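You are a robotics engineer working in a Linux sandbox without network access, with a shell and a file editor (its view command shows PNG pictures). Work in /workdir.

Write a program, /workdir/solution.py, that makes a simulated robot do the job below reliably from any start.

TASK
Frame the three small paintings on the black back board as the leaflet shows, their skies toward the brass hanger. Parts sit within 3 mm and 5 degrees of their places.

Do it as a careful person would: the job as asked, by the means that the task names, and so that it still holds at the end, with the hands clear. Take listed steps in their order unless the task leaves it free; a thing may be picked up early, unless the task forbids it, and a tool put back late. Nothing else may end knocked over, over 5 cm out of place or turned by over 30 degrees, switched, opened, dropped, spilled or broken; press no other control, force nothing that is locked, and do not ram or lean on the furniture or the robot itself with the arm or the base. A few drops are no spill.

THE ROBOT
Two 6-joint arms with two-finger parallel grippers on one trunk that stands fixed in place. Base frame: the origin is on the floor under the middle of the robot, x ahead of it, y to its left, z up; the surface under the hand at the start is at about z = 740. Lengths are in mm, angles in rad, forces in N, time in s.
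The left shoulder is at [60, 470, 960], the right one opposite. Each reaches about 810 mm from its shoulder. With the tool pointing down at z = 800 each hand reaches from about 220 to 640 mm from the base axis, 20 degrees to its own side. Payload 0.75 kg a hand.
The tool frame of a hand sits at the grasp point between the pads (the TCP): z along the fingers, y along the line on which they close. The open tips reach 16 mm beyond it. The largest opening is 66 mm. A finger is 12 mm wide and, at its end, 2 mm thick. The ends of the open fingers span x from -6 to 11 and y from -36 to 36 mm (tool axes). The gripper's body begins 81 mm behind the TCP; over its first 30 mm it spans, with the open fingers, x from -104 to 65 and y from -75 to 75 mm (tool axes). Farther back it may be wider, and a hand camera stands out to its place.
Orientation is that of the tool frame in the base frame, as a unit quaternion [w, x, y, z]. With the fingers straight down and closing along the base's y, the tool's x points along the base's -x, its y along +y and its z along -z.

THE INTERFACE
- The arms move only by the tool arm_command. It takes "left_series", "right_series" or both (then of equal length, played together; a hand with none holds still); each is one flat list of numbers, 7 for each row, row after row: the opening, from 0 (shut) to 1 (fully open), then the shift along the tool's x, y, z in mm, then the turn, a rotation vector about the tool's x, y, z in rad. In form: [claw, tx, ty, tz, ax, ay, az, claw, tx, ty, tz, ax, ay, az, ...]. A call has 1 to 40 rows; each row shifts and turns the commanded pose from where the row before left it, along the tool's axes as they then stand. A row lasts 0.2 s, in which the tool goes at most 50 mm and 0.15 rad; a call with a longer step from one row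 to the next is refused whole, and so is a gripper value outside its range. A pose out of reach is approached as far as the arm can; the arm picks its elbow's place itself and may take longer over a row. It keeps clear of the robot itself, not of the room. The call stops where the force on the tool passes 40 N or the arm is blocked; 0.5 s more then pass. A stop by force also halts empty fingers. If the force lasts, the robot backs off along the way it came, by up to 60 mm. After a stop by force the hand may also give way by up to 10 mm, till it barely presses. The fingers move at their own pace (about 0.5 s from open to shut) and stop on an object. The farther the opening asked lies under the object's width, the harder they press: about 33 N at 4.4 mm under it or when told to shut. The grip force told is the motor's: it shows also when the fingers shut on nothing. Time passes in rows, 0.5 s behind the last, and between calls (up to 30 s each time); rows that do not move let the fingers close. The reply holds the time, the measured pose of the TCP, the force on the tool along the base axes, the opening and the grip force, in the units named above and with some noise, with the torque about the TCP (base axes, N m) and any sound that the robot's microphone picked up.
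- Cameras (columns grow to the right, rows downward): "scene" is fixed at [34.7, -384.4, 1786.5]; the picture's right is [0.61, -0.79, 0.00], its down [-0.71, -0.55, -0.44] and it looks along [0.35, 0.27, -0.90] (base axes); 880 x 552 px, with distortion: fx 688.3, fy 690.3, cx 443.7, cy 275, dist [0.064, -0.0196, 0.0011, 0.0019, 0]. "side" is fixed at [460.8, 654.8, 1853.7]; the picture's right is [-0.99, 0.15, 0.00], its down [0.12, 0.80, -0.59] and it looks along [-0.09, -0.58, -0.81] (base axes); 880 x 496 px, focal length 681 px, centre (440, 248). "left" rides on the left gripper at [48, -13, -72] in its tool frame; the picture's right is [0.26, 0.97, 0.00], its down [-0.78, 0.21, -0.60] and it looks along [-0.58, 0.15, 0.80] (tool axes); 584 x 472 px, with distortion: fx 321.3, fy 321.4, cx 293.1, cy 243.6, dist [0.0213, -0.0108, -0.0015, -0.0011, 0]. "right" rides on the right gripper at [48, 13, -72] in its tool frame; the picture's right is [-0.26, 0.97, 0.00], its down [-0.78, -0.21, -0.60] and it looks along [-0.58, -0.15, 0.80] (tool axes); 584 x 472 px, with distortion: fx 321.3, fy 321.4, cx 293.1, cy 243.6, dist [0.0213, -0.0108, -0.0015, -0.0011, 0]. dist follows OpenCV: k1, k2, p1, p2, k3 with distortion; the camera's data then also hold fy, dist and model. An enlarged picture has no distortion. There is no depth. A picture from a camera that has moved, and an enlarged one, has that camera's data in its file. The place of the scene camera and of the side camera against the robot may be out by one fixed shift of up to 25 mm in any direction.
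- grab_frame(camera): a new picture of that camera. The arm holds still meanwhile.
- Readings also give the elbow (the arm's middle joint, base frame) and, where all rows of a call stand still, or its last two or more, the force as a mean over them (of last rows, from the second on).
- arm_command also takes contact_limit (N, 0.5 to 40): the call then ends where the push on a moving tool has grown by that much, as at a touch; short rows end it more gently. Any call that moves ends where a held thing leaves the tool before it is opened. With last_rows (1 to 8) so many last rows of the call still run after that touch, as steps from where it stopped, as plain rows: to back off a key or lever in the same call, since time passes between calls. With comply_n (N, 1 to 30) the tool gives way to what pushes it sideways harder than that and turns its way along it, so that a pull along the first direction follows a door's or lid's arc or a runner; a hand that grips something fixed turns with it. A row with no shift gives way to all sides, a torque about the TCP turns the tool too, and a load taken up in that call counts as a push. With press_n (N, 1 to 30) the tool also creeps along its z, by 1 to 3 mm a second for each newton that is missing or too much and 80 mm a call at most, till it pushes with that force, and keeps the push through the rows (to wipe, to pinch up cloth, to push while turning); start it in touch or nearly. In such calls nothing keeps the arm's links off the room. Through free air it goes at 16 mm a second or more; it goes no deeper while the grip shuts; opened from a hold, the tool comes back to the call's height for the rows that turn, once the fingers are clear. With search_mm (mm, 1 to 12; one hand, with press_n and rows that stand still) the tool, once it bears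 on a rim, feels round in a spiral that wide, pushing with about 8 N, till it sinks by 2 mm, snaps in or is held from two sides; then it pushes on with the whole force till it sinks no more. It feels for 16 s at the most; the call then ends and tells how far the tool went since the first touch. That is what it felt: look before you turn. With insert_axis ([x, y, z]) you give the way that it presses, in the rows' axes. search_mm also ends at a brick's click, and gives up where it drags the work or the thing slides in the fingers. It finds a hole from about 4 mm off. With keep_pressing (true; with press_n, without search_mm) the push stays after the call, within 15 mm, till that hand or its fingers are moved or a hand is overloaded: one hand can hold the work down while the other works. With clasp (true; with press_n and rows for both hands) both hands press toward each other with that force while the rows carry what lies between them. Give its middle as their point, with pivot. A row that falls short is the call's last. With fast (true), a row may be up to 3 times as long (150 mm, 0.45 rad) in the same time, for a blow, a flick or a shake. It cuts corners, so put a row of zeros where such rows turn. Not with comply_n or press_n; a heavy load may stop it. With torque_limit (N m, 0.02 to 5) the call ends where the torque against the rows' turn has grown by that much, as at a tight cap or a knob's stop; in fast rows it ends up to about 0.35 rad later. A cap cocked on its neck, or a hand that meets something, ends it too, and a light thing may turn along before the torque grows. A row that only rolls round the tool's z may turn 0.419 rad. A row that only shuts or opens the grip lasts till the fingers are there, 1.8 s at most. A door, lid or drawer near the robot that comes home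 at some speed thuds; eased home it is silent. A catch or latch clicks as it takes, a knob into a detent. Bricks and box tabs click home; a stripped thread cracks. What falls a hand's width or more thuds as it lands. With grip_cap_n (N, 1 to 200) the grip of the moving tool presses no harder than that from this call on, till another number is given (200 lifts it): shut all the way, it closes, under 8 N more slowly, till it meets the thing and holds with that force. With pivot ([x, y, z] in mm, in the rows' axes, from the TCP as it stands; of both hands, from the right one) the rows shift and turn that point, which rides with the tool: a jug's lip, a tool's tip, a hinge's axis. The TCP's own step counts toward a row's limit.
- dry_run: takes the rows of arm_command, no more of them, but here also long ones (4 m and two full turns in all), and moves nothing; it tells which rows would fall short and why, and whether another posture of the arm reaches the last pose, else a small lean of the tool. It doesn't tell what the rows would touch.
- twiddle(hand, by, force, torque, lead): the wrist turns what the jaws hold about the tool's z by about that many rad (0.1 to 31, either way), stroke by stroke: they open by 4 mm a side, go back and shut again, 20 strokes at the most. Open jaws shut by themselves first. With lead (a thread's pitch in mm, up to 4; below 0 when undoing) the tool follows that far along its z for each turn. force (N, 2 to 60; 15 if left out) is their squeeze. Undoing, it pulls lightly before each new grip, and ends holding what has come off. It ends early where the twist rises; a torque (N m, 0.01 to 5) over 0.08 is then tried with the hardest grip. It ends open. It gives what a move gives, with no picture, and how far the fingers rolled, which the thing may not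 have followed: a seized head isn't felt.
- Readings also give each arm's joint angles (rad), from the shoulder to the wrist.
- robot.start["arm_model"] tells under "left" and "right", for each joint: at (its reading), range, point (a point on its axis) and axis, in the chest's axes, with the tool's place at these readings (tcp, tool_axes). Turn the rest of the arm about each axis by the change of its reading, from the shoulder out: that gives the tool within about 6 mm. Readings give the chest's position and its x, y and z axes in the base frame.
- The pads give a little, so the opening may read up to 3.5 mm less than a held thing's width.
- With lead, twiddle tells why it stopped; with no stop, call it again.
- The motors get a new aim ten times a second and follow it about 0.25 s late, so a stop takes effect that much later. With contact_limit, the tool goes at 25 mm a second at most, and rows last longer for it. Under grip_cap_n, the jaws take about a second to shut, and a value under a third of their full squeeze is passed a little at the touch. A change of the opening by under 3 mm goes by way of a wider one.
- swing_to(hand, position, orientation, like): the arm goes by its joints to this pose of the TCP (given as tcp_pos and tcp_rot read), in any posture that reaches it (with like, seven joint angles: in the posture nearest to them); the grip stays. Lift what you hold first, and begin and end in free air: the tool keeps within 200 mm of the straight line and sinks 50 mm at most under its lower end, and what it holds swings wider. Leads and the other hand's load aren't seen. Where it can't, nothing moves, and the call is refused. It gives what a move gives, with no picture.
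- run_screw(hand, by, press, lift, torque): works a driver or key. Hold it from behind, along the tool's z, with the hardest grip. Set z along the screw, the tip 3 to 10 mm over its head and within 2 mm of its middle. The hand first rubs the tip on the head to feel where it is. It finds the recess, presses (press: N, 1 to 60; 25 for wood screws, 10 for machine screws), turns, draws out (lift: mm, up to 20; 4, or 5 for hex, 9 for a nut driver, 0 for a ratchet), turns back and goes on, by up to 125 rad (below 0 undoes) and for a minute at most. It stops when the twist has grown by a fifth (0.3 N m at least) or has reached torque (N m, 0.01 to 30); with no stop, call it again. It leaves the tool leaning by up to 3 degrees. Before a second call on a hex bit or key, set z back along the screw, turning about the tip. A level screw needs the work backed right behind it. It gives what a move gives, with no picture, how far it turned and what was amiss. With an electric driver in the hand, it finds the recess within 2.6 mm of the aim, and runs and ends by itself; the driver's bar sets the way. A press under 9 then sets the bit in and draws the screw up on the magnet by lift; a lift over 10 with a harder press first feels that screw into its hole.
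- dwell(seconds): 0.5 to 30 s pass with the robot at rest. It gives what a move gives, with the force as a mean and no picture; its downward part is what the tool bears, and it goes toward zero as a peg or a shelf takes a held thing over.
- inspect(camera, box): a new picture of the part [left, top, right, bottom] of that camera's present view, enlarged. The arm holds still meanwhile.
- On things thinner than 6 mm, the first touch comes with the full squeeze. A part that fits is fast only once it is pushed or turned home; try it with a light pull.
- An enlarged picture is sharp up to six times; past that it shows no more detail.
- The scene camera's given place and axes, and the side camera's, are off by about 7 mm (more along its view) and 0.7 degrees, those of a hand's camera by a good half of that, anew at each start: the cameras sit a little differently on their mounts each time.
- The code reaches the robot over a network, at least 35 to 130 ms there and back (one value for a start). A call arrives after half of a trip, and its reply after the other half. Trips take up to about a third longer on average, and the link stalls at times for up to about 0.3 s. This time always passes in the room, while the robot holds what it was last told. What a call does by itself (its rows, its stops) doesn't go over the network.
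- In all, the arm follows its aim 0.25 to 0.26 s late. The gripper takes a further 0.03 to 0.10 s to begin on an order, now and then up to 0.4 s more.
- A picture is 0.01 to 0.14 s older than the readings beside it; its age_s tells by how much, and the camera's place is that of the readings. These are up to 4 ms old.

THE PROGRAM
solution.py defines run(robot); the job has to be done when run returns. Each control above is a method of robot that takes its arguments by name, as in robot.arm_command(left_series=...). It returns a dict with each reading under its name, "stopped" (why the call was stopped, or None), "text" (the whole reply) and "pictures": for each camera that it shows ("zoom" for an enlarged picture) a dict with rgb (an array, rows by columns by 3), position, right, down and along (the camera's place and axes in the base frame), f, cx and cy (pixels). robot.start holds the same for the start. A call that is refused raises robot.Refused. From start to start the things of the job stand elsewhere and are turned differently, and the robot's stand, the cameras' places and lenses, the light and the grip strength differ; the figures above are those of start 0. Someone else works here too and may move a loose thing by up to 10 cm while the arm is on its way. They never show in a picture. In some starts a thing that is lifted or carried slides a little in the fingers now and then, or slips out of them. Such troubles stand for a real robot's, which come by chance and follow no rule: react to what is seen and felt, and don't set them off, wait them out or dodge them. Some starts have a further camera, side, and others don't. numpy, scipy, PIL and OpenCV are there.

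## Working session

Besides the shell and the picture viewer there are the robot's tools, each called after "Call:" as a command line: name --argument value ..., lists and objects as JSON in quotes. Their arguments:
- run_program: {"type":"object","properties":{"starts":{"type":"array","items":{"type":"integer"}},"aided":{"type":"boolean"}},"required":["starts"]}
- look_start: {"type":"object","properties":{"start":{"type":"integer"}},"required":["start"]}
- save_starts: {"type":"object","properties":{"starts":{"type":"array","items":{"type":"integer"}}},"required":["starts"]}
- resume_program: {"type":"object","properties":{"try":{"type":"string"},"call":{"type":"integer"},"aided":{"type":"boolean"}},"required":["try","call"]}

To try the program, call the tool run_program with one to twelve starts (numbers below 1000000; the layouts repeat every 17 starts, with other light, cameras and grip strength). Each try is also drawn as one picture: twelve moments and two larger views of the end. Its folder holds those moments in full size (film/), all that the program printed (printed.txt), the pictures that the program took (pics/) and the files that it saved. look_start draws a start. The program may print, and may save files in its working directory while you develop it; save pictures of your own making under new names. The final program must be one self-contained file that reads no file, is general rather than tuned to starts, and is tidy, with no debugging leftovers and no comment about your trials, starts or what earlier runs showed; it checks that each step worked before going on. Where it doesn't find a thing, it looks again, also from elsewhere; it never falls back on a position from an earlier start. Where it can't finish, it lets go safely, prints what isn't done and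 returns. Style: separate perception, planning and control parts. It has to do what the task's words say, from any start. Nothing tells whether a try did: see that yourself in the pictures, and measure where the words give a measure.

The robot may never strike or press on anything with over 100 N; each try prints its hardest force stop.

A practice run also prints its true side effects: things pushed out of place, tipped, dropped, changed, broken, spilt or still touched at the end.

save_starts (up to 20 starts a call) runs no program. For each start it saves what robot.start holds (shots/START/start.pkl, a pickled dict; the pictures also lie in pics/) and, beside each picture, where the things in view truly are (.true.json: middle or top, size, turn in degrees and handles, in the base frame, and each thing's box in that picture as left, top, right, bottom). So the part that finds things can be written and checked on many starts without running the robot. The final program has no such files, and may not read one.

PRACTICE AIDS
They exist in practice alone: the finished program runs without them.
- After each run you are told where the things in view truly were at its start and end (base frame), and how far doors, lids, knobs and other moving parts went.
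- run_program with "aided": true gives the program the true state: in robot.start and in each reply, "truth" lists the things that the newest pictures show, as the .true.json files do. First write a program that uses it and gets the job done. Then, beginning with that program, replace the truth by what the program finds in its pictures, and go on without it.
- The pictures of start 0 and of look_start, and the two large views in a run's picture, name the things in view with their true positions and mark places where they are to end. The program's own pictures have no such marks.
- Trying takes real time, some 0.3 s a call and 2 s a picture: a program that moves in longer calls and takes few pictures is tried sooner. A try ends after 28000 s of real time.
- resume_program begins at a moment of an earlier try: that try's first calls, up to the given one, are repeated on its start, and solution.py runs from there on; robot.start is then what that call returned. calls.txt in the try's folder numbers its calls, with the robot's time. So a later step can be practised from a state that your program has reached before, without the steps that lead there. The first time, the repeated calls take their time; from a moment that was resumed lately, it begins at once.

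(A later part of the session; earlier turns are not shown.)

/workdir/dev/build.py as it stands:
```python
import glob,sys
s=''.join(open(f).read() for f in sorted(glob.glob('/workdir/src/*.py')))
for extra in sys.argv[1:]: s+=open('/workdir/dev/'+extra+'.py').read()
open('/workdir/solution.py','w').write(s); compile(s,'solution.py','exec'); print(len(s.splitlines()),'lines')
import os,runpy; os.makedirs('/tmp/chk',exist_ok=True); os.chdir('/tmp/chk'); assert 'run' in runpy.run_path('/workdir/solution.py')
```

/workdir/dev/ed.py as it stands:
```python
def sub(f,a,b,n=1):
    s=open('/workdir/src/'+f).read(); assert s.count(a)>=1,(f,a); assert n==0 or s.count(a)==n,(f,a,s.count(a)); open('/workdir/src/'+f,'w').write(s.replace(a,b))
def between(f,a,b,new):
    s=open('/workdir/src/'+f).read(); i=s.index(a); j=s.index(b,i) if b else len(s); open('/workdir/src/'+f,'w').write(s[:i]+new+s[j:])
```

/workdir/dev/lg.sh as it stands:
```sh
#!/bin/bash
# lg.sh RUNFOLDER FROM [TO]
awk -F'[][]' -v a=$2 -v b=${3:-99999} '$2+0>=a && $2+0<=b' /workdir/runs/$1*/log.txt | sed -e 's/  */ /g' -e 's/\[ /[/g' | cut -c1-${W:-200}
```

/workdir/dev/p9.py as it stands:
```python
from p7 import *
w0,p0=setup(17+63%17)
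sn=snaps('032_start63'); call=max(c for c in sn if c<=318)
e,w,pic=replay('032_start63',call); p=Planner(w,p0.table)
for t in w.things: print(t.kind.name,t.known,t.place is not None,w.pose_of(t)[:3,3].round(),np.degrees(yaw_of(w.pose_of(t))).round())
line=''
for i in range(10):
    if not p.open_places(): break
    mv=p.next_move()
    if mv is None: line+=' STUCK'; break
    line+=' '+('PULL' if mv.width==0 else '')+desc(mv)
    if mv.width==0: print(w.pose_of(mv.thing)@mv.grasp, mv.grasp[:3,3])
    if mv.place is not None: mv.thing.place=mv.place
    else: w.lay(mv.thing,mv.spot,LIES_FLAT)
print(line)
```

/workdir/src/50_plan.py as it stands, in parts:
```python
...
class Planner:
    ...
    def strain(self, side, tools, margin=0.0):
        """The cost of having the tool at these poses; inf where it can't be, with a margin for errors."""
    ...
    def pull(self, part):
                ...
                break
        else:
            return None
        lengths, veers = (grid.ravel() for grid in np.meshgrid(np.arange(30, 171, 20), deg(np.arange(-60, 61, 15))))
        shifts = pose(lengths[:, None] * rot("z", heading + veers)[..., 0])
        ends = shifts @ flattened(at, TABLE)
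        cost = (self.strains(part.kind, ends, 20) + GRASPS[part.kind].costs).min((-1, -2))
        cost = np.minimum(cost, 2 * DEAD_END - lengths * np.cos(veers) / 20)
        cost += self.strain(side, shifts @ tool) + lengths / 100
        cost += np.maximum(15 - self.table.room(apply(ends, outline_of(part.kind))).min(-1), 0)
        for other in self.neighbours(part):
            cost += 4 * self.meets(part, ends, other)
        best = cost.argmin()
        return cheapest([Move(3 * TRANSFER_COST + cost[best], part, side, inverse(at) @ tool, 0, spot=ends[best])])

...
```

Call:
run_program --starts '[63,19,36]' --aided true

```text
start 63: the program ran to its end; ended at 224 s after 129 calls; force stops 0; side effects: none; picture: runs/036_start63/film.png
truly, at the start (base frame, mm): back board middle [466.0, 15.0, 750.0], turned 5.0 degrees; forest painting middle [608.0, 204.0, 749.0], turned 105.0 degrees; lake painting middle [407.0, 195.0, 749.0], turned 77.0 degrees; field painting middle [519.0, 321.0, 749.0], turned -151.0 degrees; long frame moulding middle [277.0, -11.0, 751.0], turned -89.0 degrees; long frame moulding middle [489.0, -388.0, 751.0], turned -10.0 degrees; short frame moulding middle [317.0, -274.0, 751.0], turned 89.0 degrees; short frame moulding middle [446.0, -177.0, 751.0], turned 27.0 degrees
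truly, at the end (base frame, mm): back board middle [466.0, 15.0, 750.0], turned 5.0 degrees; forest painting middle [608.0, 204.0, 749.0], turned 105.0 degrees; lake painting middle [407.0, 195.0, 749.0], turned 77.0 degrees; field painting middle [519.0, 321.0, 749.0], turned -151.0 degrees; long frame moulding middle [261.0, -12.0, 751.0], turned -90.0 degrees; long frame moulding middle [489.0, -388.0, 751.0], turned -10.0 degrees; short frame moulding middle [317.0, -274.0, 751.0], turned 89.0 degrees; short frame moulding middle [446.0, -177.0, 751.0], turned 27.0 degrees; grooved ledge middle [335.0, -715.0, 748.0], turned -88.0 degrees; square collar middle [425.0, -650.0, 753.0], turned -97.0 degrees; square collar middle [425.0, -715.0, 753.0], turned -83.0 degrees; easel post middle [525.0, -675.0, 851.0], turned -90.0 degrees; easel post middle [525.0, -745.0, 851.0], turned -90.0 degrees
[129] Not done, these parts are not in place: forest painting, lake painting

start 19: the program ran to its end; ended at 148 s after 83 calls; force stops 0; side effects: none; picture: runs/036_start19/film.png
truly, at the start (base frame, mm): back board middle [448.0, -130.0, 750.0], turned -90.0 degrees; forest painting middle [434.0, 77.0, 749.0], turned -90.0 degrees; lake painting middle [282.0, 50.0, 749.0], turned -44.0 degrees; field painting middle [356.0, 188.0, 749.0], turned 23.0 degrees; long frame moulding middle [260.0, -175.0, 751.0], turned -100.0 degrees; long frame moulding middle [403.0, -514.0, 751.0], turned -167.0 degrees; short frame moulding middle [589.0, -121.0, 751.0], turned 101.0 degrees; short frame moulding middle [501.0, -426.0, 751.0], turned -5.0 degrees; leaflet middle [754.0, -213.0, 873.0], turned -95.0 degrees
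truly, at the end (base frame, mm): back board middle [448.0, -130.0, 750.0], turned -90.0 degrees; forest painting middle [434.0, 77.0, 749.0], turned -90.0 degrees; lake painting middle [282.0, 50.0, 749.0], turned -44.0 degrees; field painting middle [356.0, 188.0, 749.0], turned 23.0 degrees; long frame moulding middle [249.0, -172.0, 751.0], turned -100.0 degrees; long frame moulding middle [403.0, -514.0, 751.0], turned -167.0 degrees; short frame moulding middle [589.0, -121.0, 751.0], turned 101.0 degrees; short frame moulding middle [501.0, -426.0, 751.0], turned -5.0 degrees; grooved ledge middle [335.0, -815.0, 748.0], turned -88.0 degrees; square collar middle [425.0, -750.0, 753.0], turned -97.0 degrees; square collar middle [425.0, -815.0, 753.0], turned -83.0 degrees; easel post middle [525.0, -775.0, 851.0], turned -90.0 degrees; easel post middle [525.0, -845.0, 851.0], turned -90.0 degrees
[83] Not done, these parts are not in place: forest painting, lake painting

start 36: the program ran to its end; ended at 157 s after 84 calls; force stops 0; side effects: none; picture: runs/036_start36/film.png
truly, at the start (base frame, mm): back board middle [448.0, -130.0, 750.0], turned -90.0 degrees; forest painting middle [434.0, 78.0, 749.0], turned -90.0 degrees; lake painting middle [282.0, 50.0, 749.0], turned -44.0 degrees; field painting middle [355.0, 189.0, 749.0], turned 23.0 degrees; long frame moulding middle [260.0, -175.0, 751.0], turned -100.0 degrees; long frame moulding middle [403.0, -514.0, 751.0], turned -166.0 degrees; short frame moulding middle [589.0, -121.0, 751.0], turned 101.0 degrees; short frame moulding middle [501.0, -426.0, 751.0], turned -5.0 degrees; leaflet middle [754.0, -213.0, 873.0], turned -95.0 degrees
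truly, at the end (base frame, mm): back board middle [448.0, -130.0, 750.0], turned -90.0 degrees; forest painting middle [434.0, 78.0, 749.0], turned -90.0 degrees; lake painting middle [282.0, 50.0, 749.0], turned -44.0 degrees; field painting middle [355.0, 189.0, 749.0], turned 23.0 degrees; long frame moulding middle [249.0, -173.0, 751.0], turned -99.0 degrees; long frame moulding middle [403.0, -514.0, 751.0], turned -166.0 degrees; short frame moulding middle [589.0, -121.0, 751.0], turned 101.0 degrees; short frame moulding middle [501.0, -426.0, 751.0], turned -5.0 degrees; grooved ledge middle [335.0, -815.0, 748.0], turned -88.0 degrees; square collar middle [425.0, -750.0, 753.0], turned -97.0 degrees; square collar middle [425.0, -815.0, 753.0], turned -83.0 degrees; easel post middle [525.0, -775.0, 851.0], turned -90.0 degrees; easel post middle [525.0, -845.0, 851.0], turned -90.0 degrees
[84] Not done, these parts are not in place: forest painting, lake painting
```

```bash
cd /workdir; for s in 63 19; do echo == $s; W=260 dev/lg.sh 036_start$s 26 | grep -E "MOVE|PRINT|STOPPED|STATE|creep|mv " | head -40; done
```

```text
== 63
[26] mv r n15 to [383. -46. 900.] miss [0.5 -0.6 -0.5] dq [228 -251 523 -263 -430 1326] e [-1.6 -0.1 1.8 0.6 -1.9 -1.8]
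[27] STATE long moulding True True [281. -10. 740.] -89.0 0.0
[27] MOVE long moulding right lean 15 off 2 cost 9.3 (array([216. , -10.07]), np.float64(-89.0))
[28] mv r n10 to [321. -12. 902.] miss [3. -0.8 -0.2] dq [-13 276 -510 425 622 241] e [-3.4 3.5 -6.6 -5.7 1.7 1.9]
[30] mv r n4 to [288. -11. 821.] miss [-0.1 0.8 1.6] dq [55 4 267 20 -275 -13] e [0.4 -0.5 -4.5 1.3 4. -0.3]
[31] mv r n2 to [288. -11. 784.] miss [-0.5 -0.6 0.9] dq [0 60 22 4 -80 -18] e [-0.4 -4.6 6. 1.9 -1.6 1.2]
[42] creep False 11 z 770.0 -0.5,-0.6,14.9/3 -0.7,-1.1,10.7/3 -1.4,-1.8,6.8/4 -0.7,-0.7,4.6/4 -0.4,-0.3,4.5/3 -0.4,4.5,4.4/-2 -0.3,5.6,4.2/-3 -0.3,5.5,4.2/-5 -0.4,4.9,4.2/-9 -0.6,4.1,4.2/-10 -0.6,4.0,4.2/-13 -0.9,2.8,4.8/-15
[43] mv r n8 to [223. -12. 768.] miss [10.2 -0.4 6.2] dq [109 -79 186 17 -104 88] e [-18.6 -12.6 -1.2 -1.7 -2.3 1.9]
[45] mv r n3 to [232. -12. 835.] miss [1.4 -2.1 -3. ] dq [0 -104 -27 -14 127 36] e [-1.9 4.3 2.3 -6.7 -0.4 2.5]
[46] mv r n2 to [234. -14. 855.] miss [0.8 -2.2 -0.8] dq [0 -34 -22 -4 54 14] e [-0.8 -4. 9.4 -6.2 -4.7 5.8]
[47] mv r n18 to [222. -82. 987.] miss [0.1 -3.4 1.6] dq [63 -420 201 -230 107 -1093] e [-1.5 -9.7 8.2 -3.8 3.9 -5.8]
[58] STATE long moulding True True [232. -11. 740.] -87.0 inf
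[58] MOVE long moulding right lean 15 off 4 cost 9.3 (array([262.46, -11.07]), np.float64(-87.0))
[60] mv r n32 to [263. -15. 902.] miss [-0.2 0.8 -0.7] dq [2144 1080 -855 172 -102 1020] e [-1.8 4.1 -3.5 7.5 1. 1.3]
[62] mv r n4 to [229. -15. 821.] miss [0.5 0.1 -0.6] dq [59 45 198 15 -252 -7] e [1.6 3.1 -4.4 -7. 2.6 7.5]
[63] mv r n2 to [229. -15. 784.] miss [2.4 -1.7 -1.1] dq [-2 62 20 15 -81 -29] e [-3.3 1.7 0.1 -7.3 0.5 8.1]
[70] creep False 7 z 770.0 2.4,-1.7,12.9/9 2.0,-1.3,9.7/7 1.9,-1.2,7.3/9 0.3,0.2,5.1/9 0.3,0.4,4.3/9 0.3,0.4,4.1/9 0.5,0.4,4.1/11 0.5,0.5,4.0/11
[71] mv r n5 to [259. -15. 768.] miss [-7.4 6. 6.2] dq [-49 55 -88 -20 47 -44] e [14.4 -7.6 -7.2 11.3 9. 0.4]
[73] mv r n3 to [253. -9. 835.] miss [0.5 -0.6 -2.5] dq [0 -101 -28 -11 125 34] e [-0.4 2.7 3.4 -2.3 -5.9 1.5]
[74] mv r n2 to [254. -10. 855.] miss [0.1 -0.8 -1. ] dq [0 -32 -22 -3 53 13] e [-1.4 4.3 -3.3 1. 6.3 0.9]
[75] mv r n18 to [239. -78. 987.] miss [0.2 -2.5 0.5] dq [65 -442 251 -243 56 -1033] e [0.3 -7.2 8.9 -6.7 -1.2 3.9]
[86] STATE long moulding True True [251. -7. 740.] -84.0 1.3410450231484574
[86] MOVE long moulding right lean -10 off -1 cost 7.4 (array([265., -10.]), np.float64(-90.0))
[88] mv r n40 to [251. -6. 881.] miss [-0.5 1.2 -1. ] dq [2221 917 -534 47 -545 -583] e [0.5 3.6 -2.1 4.2 -2.7 -1.8]
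[90] mv r n4 to [251. -7. 801.] miss [-0.5 1. 1.4] dq [0 125 74 16 -195 -27] e [1.6 -3.2 0.8 0.9 -2.4 3.4]
[92] mv r n2 to [251. -7. 785.] miss [0.6 -0.1 -0.6] dq [-2 32 6 8 -31 -12] e [-1.2 1. 0.5 0.2 -2.6 1.9]
[100] creep True 8 z 762.0 0.6,-0.1,22.4/3 0.1,-0.8,19.2/4 0.1,-1.1,15.4/6 -0.5,-0.7,14.0/6 -0.6,-0.6,10.5/6 -1.2,-2.0,6.0/7 -0.6,-0.7,5.5/7 -0.2,-0.2,3.2/7 0.1,0.4,0.6/7
[103] mv r n3 to [253. -5. 818.] miss [0.2 0.7 -1.6] dq [10 -115 -4 -45 105 47] e [0. 7.3 -7.6 0.2 4.9 1.5]
[104] mv r n2 to [265. -8. 818.] miss [2.1 1.2 1.6] dq [-18 -4 1 -18 -8 92] e [-3.6 -2.2 -1. 3.1 -6.3 -1.3]
[106] mv r n2 to [265. -8. 798.] miss [-0.3 1.6 1.6] dq [3 39 10 6 -34 -7] e [0.2 -2.3 -1. 6.3 -2.9 -1.8]
[107] mv r n2 to [265. -8. 777.] miss [-0.8 1.3 1.6] dq [0 44 7 -3 -44 -4] e [2.2 -3.3 0.4 0.9 -1.9 1.5]
[113] creep True 6 z 739.0 -1.4,-0.7,16.6/0 -0.8,-0.7,13.8/2 -0.5,-1.0,11.2/4 -0.3,-0.9,8.5/4 0.5,-0.3,5.6/6 0.7,-0.1,3.0/6 1.2,-0.5,0.9/6
[116] mv r n12 to [264. -8. 793.] miss [0.4 1.7 1. ] dq [0 -61 -5 -6 66 8] e [1.2 1.4 -6.5 -1.6 2.2 8.3]
[116] STATE long moulding True True [264. -11. 740.] -90.0 0.0
[117] mv r n3 to [264. -7. 855.] miss [0.7 0.9 1.7] dq [0 -106 -42 -10 147 15] e [-0. -3.4 0.3 -0.9 -4.3 6.2]
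[118] mv r n7 to [249. -74. 987.] miss [1. -0.7 0.6] dq [-7 -249 -66 -70 488 435] e [-1.5 -4.4 4.3 -2.9 -4.7 -0.3]
[129] STATE long moulding True True [265. -11. 740.] -90.0 0.0
[129] PRINT Not done, these parts are not in place: forest painting, lake painting, field painting, long moulding, long moulding, short moulding, short moulding
== 19
[27] mv r n15 to [353. -158. 900.] miss [0.5 0. 1.5] dq [275 -187 377 -313 -341 1449] e [1.9 -6.1 5.8 -10.5 -8.8 6.7]
[28] STATE long moulding True True [257. -175. 740.] -100.0 0.5555555555555556
[28] MOVE long moulding right lean 15 off -17 cost 9.3 (array([234.45, -175.06]), np.float64(-100.0))
[29] mv r n9 to [294. -158. 902.] miss [0.2 -0.5 -0.5] dq [-73 120 -194 460 489 -60] e [0.8 3.8 -4. -4.5 5.9 1.4]
[31] mv r n4 to [260. -158. 821.] miss [0.4 0.9 0.9] dq [61 81 183 45 -276 -12] e [0.6 2.5 -8. -1.2 9.1 1.4]
[32] mv r n2 to [260. -158. 784.] miss [-0.6 0.5 -0.1] dq [-1 82 23 17 -105 -30] e [1.4 1. -1. 1.3 1. -1. ]
[40] creep False 8 z 770.0 -0.6,0.5,13.9/-2 -1.0,-0.2,11.3/-1 -0.5,0.5,9.2/-3 -0.6,0.2,6.5/-5 -0.8,0.3,4.8/-7 -0.7,0.3,4.7/-7 -0.7,0.3,4.4/-7 -0.6,0.4,4.3/-7 -0.5,0.4,4.3/-7
[41] mv r n4 to [238. -158. 768.] miss [2. 3.5 7.5] dq [45 -10 52 10 -43 34] e [2.4 -20.8 -0.5 -2.7 -0.5 10.1]
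[43] mv r n3 to [240. -155. 836.] miss [0.4 -1.1 1.6] dq [0 -140 -26 -31 161 53] e [-2.4 -8.9 7.2 -0. -4.6 -5.6]
[44] mv r n2 to [240. -156. 855.] miss [-0.6 -1.7 0.4] dq [0 -36 -16 -7 50 14] e [-0.2 -4.5 5.3 -2.9 0.8 0.3]
[45] mv r n16 to [217. -221. 987.] miss [-0.3 -2.2 1.6] dq [69 -474 97 -233 233 -853] e [0. -12.4 7.1 -4.9 -1.3 3. ]
[56] STATE long moulding True True [254. -174. 740.] -101.0 0.8030796259810371
[56] MOVE long moulding right lean 15 off -18 cost 9.3 (array([236.07, -174.48]), np.float64(-101.0))
[57] mv r n26 to [291. -157. 902.] miss [-2.9 -0.7 -3.9] dq [1894 752 -310 210 -319 760] e [-0.6 9.4 3.4 9.8 4.7 -2. ]
[59] mv r n4 to [257. -157. 821.] miss [0.3 0.4 -0.6] dq [62 75 177 29 -276 -7] e [0.7 0. 1.6 -1. -6. 3.7]
[60] mv r n2 to [257. -157. 784.] miss [0.1 -0.7 -0.5] dq [-1 85 13 17 -90 -33] e [-0.4 1.8 -1. -2.7 2.6 2. ]
[67] creep False 7 z 770.0 0.1,-0.7,13.5/1 -0.4,-1.7,10.7/1 1.0,0.0,8.2/4 0.9,-0.2,5.8/6 0.7,0.1,4.6/8 0.7,0.1,4.4/8 0.7,0.1,4.3/8 0.8,0.2,4.1/7
[68] mv r n3 to [239. -157. 768.] miss [6.7 3.2 6.7] dq [39 -7 47 14 -40 13] e [-8.5 -15.6 -7.3 -2.4 -1.3 7.1]
[70] mv r n3 to [247. -154. 836.] miss [1.5 -0.2 2.3] dq [0 -139 -26 -30 160 51] e [-1.3 -3. -5.4 -6. 8.1 3.6]
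[71] mv r n2 to [248. -154. 855.] miss [2. 0.5 0.3] dq [0 -34 -15 -6 48 13] e [-0.5 -0.5 -2. -6.2 -4.6 4.6]
[72] mv r n16 to [224. -219. 987.] miss [0.7 -1.4 0.9] dq [66 -479 116 -220 222 -860] e [-0.1 -9.6 6.7 -7. -6.9 -3.6]
[83] STATE long moulding True True [245. -172. 740.] -100.0 1.518931005672597
[83] PRINT Not done, these parts are not in place: forest painting, lake painting, field painting, long moulding, long moulding, short moulding, short moulding
```

```bash
cd /workdir/dev; PYTHONPATH=. python3 - <<'EOF'
from ed import *
sub('50_plan.py','cost += self.strain(side, shifts @ tool) + lengths / 100','cost += self.strain(side, shifts @ tool) + np.abs(lengths - 70) / 100')
EOF
python3 p9.py | tail -1; cd ..; cat src/30_edges.py src/35_search.py
```

```text
 PULLloR+15->(270,-347,-89) loR+0 shR+0 shR+10


# ======================================================================================================
# Perception: pictures and the fitting of shapes to their edges
# ======================================================================================================

class Picture:
    """A picture with its camera. Pixel coordinates are those of the camera without its distortion."""

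    def __init__(self, name, data):
        self.name, self.raw = name, np.asarray(data["rgb"])
        self.balance(np.ones(3))
        self.height, self.width = self.raw.shape[:2]
        self.focal = np.array([data["f"], data.get("fy", data["f"])], float)
        self.centre = np.array([data["cx"], data["cy"]], float)
        self.distortion = np.array(data.get("dist", np.zeros(5)), float)
        axes = Rotation.from_matrix(np.array([data["right"], data["down"], data["along"]], float).T)
        self.told = pose(data["position"], axes.as_matrix())

    def balance(self, gains):
        self.rgb, self.white = self.raw.astype(np.float32) * np.float32(gains), 240 * gains

    def project(self, points):
        return points[..., :2] / np.maximum(points[..., 2:], 1e-3) * self.focal + self.centre

    def rays(self, pixels):
        return np.c_[(pixels - self.centre) / self.focal, np.ones(len(pixels))]

    def distort(self, pixels):
        k1, k2, p1, p2, k3 = self.distortion
        x, y = np.moveaxis(np.clip((pixels - self.centre) / self.focal, -1.6, 1.6), -1, 0)
        r2 = x * x + y * y
        radial = 1 + r2 * (k1 + r2 * (k2 + r2 * k3))
        bent = np.stack([x * radial + 2 * p1 * x * y + p2 * (r2 + 2 * x * x),
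                         y * radial + p1 * (r2 + 2 * y * y) + 2 * p2 * x * y], -1)
        return bent * self.focal + self.centre

    def contains(self, pixels, margin=0.0):
        x, y = np.moveaxis(self.distort(pixels), -1, 0)
        return (x > margin) & (x < self.width - margin) & (y > margin) & (y < self.height - margin)

    def sample(self, pixels):
        """Colours at an array of pixels with two or more leading axes."""
        grid = (self.distort(pixels) - 0.5).astype(np.float32).reshape(pixels.shape[0], -1, 2)
        colours = cv2.remap(self.rgb, grid, None, cv2.INTER_LINEAR, borderMode=cv2.BORDER_REPLICATE)
        return colours.reshape(pixels.shape[:-1] + (3,))


class Body:
    """Solids at a pose in a camera's frame. A cover is a body that only hides others."""

    def __init__(self, solids, at, cover=False):
        self.solids, self.at, self.cover = solids, at, cover


def cast_rays(bodies, rays):
    """For each ray from the camera: depth, body, solid, face and expected colour of what it meets first."""
    depth = np.full(len(rays), np.inf)
    owner = np.full((len(rays), 3), -1)
    colour = np.tile(np.array(TABLE_COLOUR, float), (len(rays), 1))
    for b, body in enumerate(bodies):
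        origin, local = inverse(body.at)[:3, 3], rays @ body.at[:3, :3]
        for s, solid in enumerate(body.solids):
            distance, face = solid.cast(origin, local)
            nearer = np.flatnonzero(distance < depth)
            if len(nearer):
                depth[nearer] = distance[nearer]
                owner[nearer] = np.c_[np.full((len(nearer), 2), (b, s)), face[nearer]]
                colour[nearer] = solid.colour_at(face[nearer], origin + local[nearer] * distance[nearer, None])
    return depth, owner, colour


def edge_points(picture, body, spacing):
    """Points along the body's edges that face the camera: place, direction, length in px, solid and faces."""
    eye = inverse(body.at)[:3, 3]
    found = []
    for s, solid in enumerate(body.solids):
        facing = solid.normals @ eye > solid.offsets
        chosen = facing[solid.edge_faces].any(1)
        for edge, faces in zip(solid.edges[chosen], solid.edge_faces[chosen]):
            ends = apply(body.at, edge)
            if ends[:, 2].max() < 20:
                continue
            span = np.array([0.0, 1.0])
            if ends[:, 2].min() < 20:
                span[ends[:, 2].argmin()] = (20 - ends[0, 2]) / (ends[1, 2] - ends[0, 2])
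                ends = ends[0] + span[:, None] * (ends[1] - ends[0])
            chord = np.diff(picture.project(ends), axis=0)[0]
            length = np.hypot(*chord)
            if length < 1.5:
                continue
            count = int(np.ceil(length / spacing))
            along = (np.arange(count) + 0.5) / count
            along = along * ends[0, 2] / (along * ends[0, 2] + (1 - along) * ends[1, 2])
            points = edge[0] + (span[0] + along * (span[1] - span[0]))[:, None] * (edge[1] - edge[0])
            found.append(np.c_[points, np.tile([*chord / length, length / count, s, *faces], (count, 1))])
    table = np.concatenate(found) if found else np.zeros((0, 9))
    return table[picture.contains(picture.project(apply(body.at, table[:, :3])), 4)]


def colour_metric(colours, grey=0.5):
    """Colour differences with their grey part weakened, since shadows change that part most."""
    return colours - (1 - grey) * colours.mean(-1, keepdims=True)


class EdgeSamples:
    """The visible edge points of some bodies, and how well the picture shows each one at an offset across it.

    An edge may look as in plain light, as in a glare, burnt out to white, or, by a shadow, agree in its hue alone.
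    """

    STEP = 0.5

    def __init__(self, picture, bodies, wanted, reach, spacing=8.0):
        tables = [edge_points(picture, bodies[b], spacing) for b in wanted]
        table = np.concatenate(tables)
        body = np.repeat(wanted, [len(t) for t in tables])
        points = np.concatenate([apply(bodies[b].at, t[:, :3]) for b, t in zip(wanted, tables)])
        pixels, normal = picture.project(points), table[:, [4, 3]] * (1, -1)
        probes = pixels[:, None] + normal[:, None] * np.array([-2.5, -0.4, 0.4, 2.5])[:, None]
        depth, owner, colour = cast_rays(bodies, picture.rays(probes.reshape(-1, 2)))
        depth, owner, colour = depth.reshape(-1, 4), owner.reshape(-1, 4, 3), colour.reshape(-1, 4, 3)
        same_body = owner[..., 0] == body[:, None]
        own = same_body & (owner[..., 1] == table[:, 6:7]) & (owner[..., 2:] == table[:, None, 7:9]).any(-1)
        hidden = ~same_body & (depth < points[:, 2:] - 3)
        expected = colour_metric(colour[:, 2] - colour[:, 1])
        wide = colour_metric(colour[:, 3] - colour[:, 0])
        contrast = np.linalg.norm(expected, axis=1)
        keep = own[:, 1:3].any(1) & ~hidden.any(1) & (contrast > 14)
        keep &= (expected * wide).sum(1) > 0.3 * contrast ** 2
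        blurred = np.linalg.norm(wide - expected, axis=1)[keep] / contrast[keep]
        self.local, self.points = table[keep, :3], points[keep]
        self.pixels, self.normal, self.solid = pixels[keep], normal[keep], table[keep, 6].astype(int)
        self.weight = table[keep, 5] / spacing / (1 + (3 * blurred) ** 2)
        self.clarity = np.clip((colour[keep, 1:3].mean(2).max(1) - 60) / 40, 0.1, 1)
        self.offsets = np.arange(-reach, reach + 0.01, self.STEP)
        self.match = self.exact = np.zeros((keep.sum(), len(self.offsets)))
        if keep.any():
            self.clarity[(picture.sample(probes[keep]) > picture.white).all((1, 2))] = 0.1
            shiny = np.where(owner[..., :1] >= 0, np.minimum(1.5 * colour + 10, 255), colour)
            plain, glaring, burnt = (colours[keep, 2] - colours[keep, 1]
                                     for colours in (colour, shiny, np.minimum(1.8 * colour + 50, 255)))
            change, white = self._change(picture, table[keep, 3:5] * table[keep, 5:6])
            for look, grey, worth in ((plain, 0.5, 1), (glaring, 0.5, 0.8), (plain, 0, 0.7)):
                self._compare(colour_metric(change, grey), colour_metric(look, grey), worth)
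            self._compare(colour_metric(change * white), colour_metric(burnt), 0.8)

    def _change(self, picture, chord):
        """How the picture's colour changes at each offset across each point, and whether it is white near there."""
        across = self.pixels[:, None] + self.normal[:, None] * self.offsets[:, None]
        colours = picture.sample(across[:, :, None] + chord[:, None, None] * np.linspace(-0.4, 0.4, 5)[:, None]).mean(2)
        change = gaussian_filter1d(colours, 0.9 / self.STEP, axis=1, order=1, mode="nearest")
        white = maximum_filter1d((colours > 0.9 * picture.white).all(-1, keepdims=True), 13, axis=1)
        return 4.0 / self.STEP * change * picture.contains(across, 1.5)[..., None], white

    def _compare(self, change, expected, worth):
        """Note the offsets at which the change peaks in the expected way, unless a better match is close by."""
        contrast = np.maximum(np.linalg.norm(expected, axis=1, keepdims=True), 14 if worth == 1 else 30)
        slope = (change * (expected / contrast)[:, None]).sum(-1)
        likeness = np.clip(slope / (np.linalg.norm(change, axis=-1) + 1e-6), 0, 1) ** 3
        strength = np.clip(slope - 4, 0, None) / (0.5 * contrast)
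        padded = np.pad(slope, ((0, 0), (1, 1)), "edge")
        before, after = padded[:, :-2], padded[:, 2:]
        match = worth * ((slope > before) & (slope > after)) * likeness * np.tanh(strength)
        fine = np.clip(0.5 * (before - after) / np.minimum(before - 2 * slope + after, -1e-6), -0.5, 0.5)
        better = match > maximum_filter1d(self.match, 5, axis=1)
        self.match = np.where(better, match, self.match)
        self.exact = np.where(better, self.offsets + self.STEP * fine, self.exact)

    def peaks(self, count=4):
        """Offsets and qualities of the best few edges that the picture shows across each point."""
        index = np.argsort(-self.match, axis=1)[:, :count]
        return np.take_along_axis(self.exact, index, 1), np.take_along_axis(self.match, index, 1)

    def sensitivity(self, picture, frame):
        """How far each point moves across its edge, in px, per unit step of the given frame."""
        scale = self.normal * picture.focal / self.points[:, 2:]
        push = np.c_[scale, -(scale * self.points[:, :2]).sum(1) / self.points[:, 2]] @ frame[:3, :3]
        return np.c_[push, np.cross(apply(inverse(frame), self.points), push)]


class Fit:
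    """A fitted pose in the camera's frame, how far it can be trusted, and how well the edges agree with it.

    The pull is how hard the edges still draw the pose against the prior of the fit.
    The support is the share of all edges that agree; the weakest is the lowest such share among the edges
    that fix the pose along its x or its y. A missing edge in the dark or in a glare counts for little.
    """

    def __init__(self, at, trust=np.zeros((6, 6)), pull=np.zeros(6), samples=None, jacobian=None):
        self.at, self.trust, self.pull, self.samples = at, trust, pull, samples
        self.support, self.weakest, self.count = 0.0, 0.0, 0.0
        if samples is None:
            return
        weight = samples.weight * np.where(samples.agrees, 1, samples.clarity)
        self.count = float(weight @ samples.agrees)
        self.support = self.count / weight.sum()
        weights = weight[:, None] * (jacobian[:, :2] ** 2 > 0.2 * (jacobian[:, :2] ** 2).sum(1, keepdims=True))
        self.weakest = ((samples.agrees @ weights + 1) / (weights.sum(0) + 1)).min()
        floor = spread(0.12, 0.08)
        floor[:3, :3] += np.outer(*[0.003 * inverse(at)[:3, 3]] * 2)
        self.weaken(floor)

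    def weaken(self, covariance):
        """Allow for a further error of the fit."""
        share = np.linalg.inv(np.eye(6) + self.trust @ covariance)
        self.trust, self.pull = share @ self.trust, share @ self.pull

    def apparent_shift(self, other):
        """How far, in mm across the line of sight, the fitted edges lie from where another pose would have them."""
        here, there = apply(self.at, self.samples.local), apply(other, self.samples.local)
        shift = here[:, :2] - there[:, :2] * here[:, 2:] / there[:, 2:]
        across = (shift * self.samples.normal).sum(1) * here[:, 2] / np.linalg.norm(here, axis=1)
        return np.percentile(np.abs(across), 96)


def search_step(samples, jacobian, mean, covariance, reach):
    """The likeliest step by sampling: rounds of candidates, each drawn around the best of the round before."""
    generator = np.random.default_rng(0)
    rows = np.arange(len(jacobian))
    root, prior = np.linalg.cholesky(covariance), np.linalg.inv(covariance)
    elite, scale = mean[None], 1.0
    for width in np.geomspace(max(reach / 5, 1.5), 1.0, 5):
        score = gaussian_filter1d(maximum_filter1d(samples.match, int(2 * width) | 1, axis=1), 2 * width, axis=1)
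        score = np.pad(score * samples.weight[:, None], ((0, 0), (1, 1)))
        noise = generator.standard_normal((1500, len(mean))) @ root.T
        steps = np.r_[elite, elite[generator.integers(len(elite), size=len(noise))] + scale * noise]
        index = np.clip(np.rint((steps @ jacobian.T + reach) / samples.STEP).astype(int) + 1, 0, score.shape[1] - 1)
        total = score[rows, index].sum(1) - 0.25 * (((steps - mean) @ prior) * (steps - mean)).sum(1)
        elite, scale = steps[np.argsort(-total)[:25]], scale * 0.5
    return elite[0]


def refine_step(samples, jacobian, mean, covariance, step, widths):
    """Robust least squares from a starting step, with soft choices between the edges near each point."""
    offsets, quality = samples.peaks()
    prior = np.linalg.inv(covariance)
    for width in np.repeat(widths, 3):
        miss = offsets - (jacobian @ step)[:, None]
        share = quality * np.exp(-0.5 * (miss / width) ** 2)
        share /= share.sum(1, keepdims=True) + 0.08
        weight = samples.weight / max(width, 1.2) ** 2
        information = (jacobian * (weight * share.sum(1))[:, None]).T @ jacobian
        pull = jacobian.T @ (weight * (share * miss).sum(1)) + prior @ (mean - step)
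        step = step + np.linalg.solve(information + prior, pull)
    miss = offsets - (jacobian @ step)[:, None]
    samples.agrees = ((np.abs(miss) < 1.5) & (quality > 0.2)).any(1)
    return step, information, prior @ (step - mean)


def fit_bodies(picture, bodies, wanted, frame, covariance, spacing=8.0):
    """Move the wanted bodies, as one with the given frame, onto their edges in the picture.

    The covariance is that of a step of the frame before the picture is known. The bodies stay where they fit.
    """
    carried = [inverse(frame) @ bodies[b].at for b in wanted]
    current, reach = frame, 8.0
    for stage in range(4):
        samples = EdgeSamples(picture, bodies, wanted, reach, spacing)
        if len(samples.points) < 6:
            return Fit(frame)
        jacobian, mean = samples.sensitivity(picture, current), difference(current, frame)
        if stage == 0:
            reach = float(np.clip(np.ceil(2.5 * np.sqrt(np.percentile(
                ((jacobian @ covariance) * jacobian).sum(1), 75))) + 3, 6, 60))
            samples = EdgeSamples(picture, bodies, wanted, reach, spacing)
        start = search_step(samples, jacobian, mean, covariance, reach) if stage == 0 else np.zeros(6)
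        step, trust, pull = refine_step(samples, jacobian, mean, covariance, start,
                                        ((2.5, 1.5), (2.5, 1.5, 1.0), (1.5, 1.0), (1.0, 0.7))[stage])
        current, reach = nudged(current, step), 8.0 if stage == 0 else 5.0
        for b, relative in zip(wanted, carried):
            bodies[b].at = current @ relative
    return Fit(current, trust, pull, samples, jacobian)


# ======================================================================================================
# Perception: searching a picture for things, and for the free part of the table
# ======================================================================================================

CELL = 4.0
FROM_ABOVE = inverse(pose((0, 0, 1e5), np.diag([1.0, -1, -1])))


def features(colours):
    red, green, blue = np.moveaxis(np.float32(colours) - np.float32(TABLE_COLOUR), -1, 0)
    return np.stack([(red + green + blue) / 4, red - green, 0.8 * (blue - (red + green) / 2)], -1)


def plane_points(frame, xs, ys):
    """A grid in the frame's x-y plane, with x along the columns."""
    x, y = np.meshgrid(xs, ys)
    return apply(frame, np.stack([x, y, np.zeros_like(x)], -1))


def top_view(picture, frame, xs, ys):
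    """The picture as it lies on a plane given in the camera's frame, and where it shows that plane."""
    fine = [np.stack([v - CELL / 4, v + CELL / 4], -1).ravel() for v in (xs, ys)]
    colours = cv2.resize(picture.sample(picture.project(plane_points(frame, *fine))), (len(xs), len(ys)),
                         interpolation=cv2.INTER_AREA)
    points = plane_points(frame, xs, ys)
    return colours, picture.contains(picture.project(points), 1) & (points[..., 2] > 20)


def unexplained(picture, frame, xs, ys, bodies):
    """The features of a top view, wiped out where the known bodies account for them."""
    colours, seen = top_view(picture, frame, xs, ys)
    view = features(colours) * seen[..., None]
    _, owner, expected = cast_rays(bodies, plane_points(frame, xs, ys)[seen])
    rest = 1 - np.exp(-0.5 * (np.linalg.norm(view[seen] - features(expected), axis=1) / 32) ** 4)
    covers = [b for b, body in enumerate(bodies) if body.cover]
    view[seen] *= np.where(owner[:, 0] < 0, 1, rest * ~np.isin(owner[:, 0], covers))[:, None]
    return view


def table_gains(picture, camera, bodies):
    """Gains that give the table its usual colour in this picture, or None if too little of it shows."""
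    x, y = np.meshgrid(np.arange(5.0, picture.width, 10), np.arange(5.0, picture.height, 10))
    pixels = np.c_[x.ravel(), y.ravel()]
    rays = picture.rays(pixels)
    down = rays @ camera[:3, :3].T
    spots = camera[:3, 3] + down * ((TABLE - camera[2, 3]) / np.minimum(down[:, 2:], -1e-3))
    bare = (np.abs(spots[:, 0] - 480) < 200) & (np.abs(spots[:, 1] + 120) < 480) & np.isinf(cast_rays(bodies, rays)[0])
    colours = picture.sample(pixels[:, None])[bare, 0] + 1.0
    colours = colours[(np.ptp(colours, axis=1) < 0.3 * colours.mean(1)) & (colours.mean(1) > 50)]
    return np.array(TABLE_COLOUR) / np.median(colours, 0) if len(colours) > 150 else None


def template_of(kind, load):
    """A kind's features as seen from straight above with a margin of table, less their mean, then a mask.

    The load lists the kinds that sit on it with their places.
    """
    xs, ys = (CELL / 4 * (np.arange(8 * n + 4) - 4 * n - 1.5) for n in np.ceil(kind.bounds / CELL).astype(int) + 3)
    rays = plane_points(FROM_ABOVE, xs, ys).reshape(-1, 3)
    bodies = [Body(kind.solids, FROM_ABOVE)] + [Body(part.solids, FROM_ABOVE @ place) for part, place in load]
    colours = cast_rays(bodies, rays / rays[:, 2:])[2].reshape(len(ys), len(xs), 3)
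    small = cv2.resize(features(colours), (len(xs) // 4, len(ys) // 4), interpolation=cv2.INTER_AREA)
    small = cv2.GaussianBlur(small, (0, 0), 0.6)
    return np.dstack([small - small.mean((0, 1)), np.ones(small.shape[:2], np.float32)])


def correlation(spectra, shape, template, yaw):
    """The normalised correlation of a top view with the template turned by yaw, and by yaw plus half a turn."""
    reach = int(np.hypot(*template.shape[:2]) / 2) + 1
    turn = rot("z", -yaw)[:2, :2]
    middle = (np.array(template.shape[1::-1]) - 1) / 2
    turned = cv2.warpAffine(template, np.c_[turn, middle - turn @ (reach, reach)], (2 * reach + 1,) * 2,
                            flags=cv2.INTER_LINEAR | cv2.WARP_INVERSE_MAP)
    layers = np.zeros((4, *shape), np.float32)
    index = np.arange(-reach, reach + 1)
    layers[:, index[:, None], index] = np.moveaxis(turned, -1, 0)
    own, area = rfft2(layers), turned[..., 3].sum()
    sums = irfft2(spectra * own[3], shape)
    energy = np.maximum(sums[3] - (sums[:3] ** 2).sum(0) / area, 0) + 60 * area
    products = irfft2([(spectra[:3] * own[:3].conj()).sum(0), (spectra[:3] * own[:3]).sum(0)], shape)
    return products / np.sqrt(energy * (turned[..., :3] ** 2).sum())


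def candidates(picture, camera, kind, load, area, bodies):
    """The level poses in the area (x0, x1, y0, y1) at which the picture looks most like a kind, best first."""
    xs, ys = (low - 140 + CELL * np.arange(next_fast_len(int((high - low + 280) / CELL), real=True))
              for low, high in (area[:2], area[2:]))
    view = unexplained(picture, inverse(camera) @ pose((0, 0, TABLE + 16)), xs, ys, bodies)
    shape, view = view.shape[:2], np.moveaxis(cv2.GaussianBlur(view, (0, 0), 0.5), -1, 0)
    spectra = rfft2(np.r_[view, (view ** 2).sum(0, keepdims=True)])
    inside = ((xs >= area[0]) & (xs <= area[1]))[None] & ((ys >= area[2]) & (ys <= area[3]))[:, None]
    template, turn = template_of(kind, load), deg(2.5 if kind.upright is LONG else 5)
    scores = np.stack([correlation(spectra, shape, template, yaw) for yaw in np.arange(0, np.pi - 0.01, turn)], 1)
    scores = scores.reshape(-1, *shape)
    best = scores.max(0) * inside
    rows, columns = np.nonzero((best > 0.25) & (best >= cv2.dilate(best, np.ones((9, 9), np.uint8))))
    order = np.argsort(-best[rows, columns])
    return [flat_pose(xs[column], ys[row], TABLE, turn * scores[:, row, column].argmax())
            for row, column in zip(rows[order], columns[order])]


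def likeness(picture, bodies, index, kind):
    """How well the colours on and around a body agree with its model (1 at best), and the share in view."""
    xs, ys = (np.linspace(-half - 7, half + 7, int(np.clip(half, 14, 36))) for half in kind.bounds)
    pixels = picture.project(plane_points(bodies[index].at @ pose((0, 0, 0.8 * kind.height)), xs, ys)).reshape(-1, 2)
    _, owner, expected = cast_rays(bodies, picture.rays(pixels))
    usable = picture.contains(pixels, 1) & ~np.isin(owner[:, 0], [b for b, body in enumerate(bodies) if body.cover])
    if usable.sum() < 30:
        return 0.0, 0.0
    shown, expected = features(picture.sample(pixels[:, None])[usable, 0]), features(expected[usable])
    shown, expected = shown - shown.mean(0), expected - expected.mean(0)
    return (shown * expected).sum() / (np.linalg.norm(shown) * np.linalg.norm(expected) + 1e-6), usable.mean()


def gilding(picture, samples):
    """From 1 to -1, whether the picture shows gold where a lip or the hanger (the second solid) should be in view."""
    if samples is None or (samples.solid == 1).sum() < 4:
        return 0.0
    across = samples.pixels[:, None] + samples.normal[:, None] * np.arange(-2.0, 3.0)[:, None]
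    colours = picture.sample(across[samples.solid == 1])
    gold, burnt = (colours @ (-0.4, 1.0, -0.6) > 6).any(1), (colours > picture.white).all(-1).any(1)
    return np.where(gold, 1, np.where(burnt, 0, -1)).mean()


def merit(picture, fit):
    """A figure by which fits of different kinds or poses to the same spot can be compared."""
    return fit.support * fit.weakest * fit.likeness * (2 + gilding(picture, fit.samples))
```

```bash
cd /workdir; python3 dev/build.py; awk 'length>120' solution.py; grep -nE "trace|truth|pickle|open\(|imwrite" solution.py; cp solution.py dev/final_v1.py; md5sum solution.py
```

```text
2119 lines
feab354980b55f242fa4046649397960  solution.py
```

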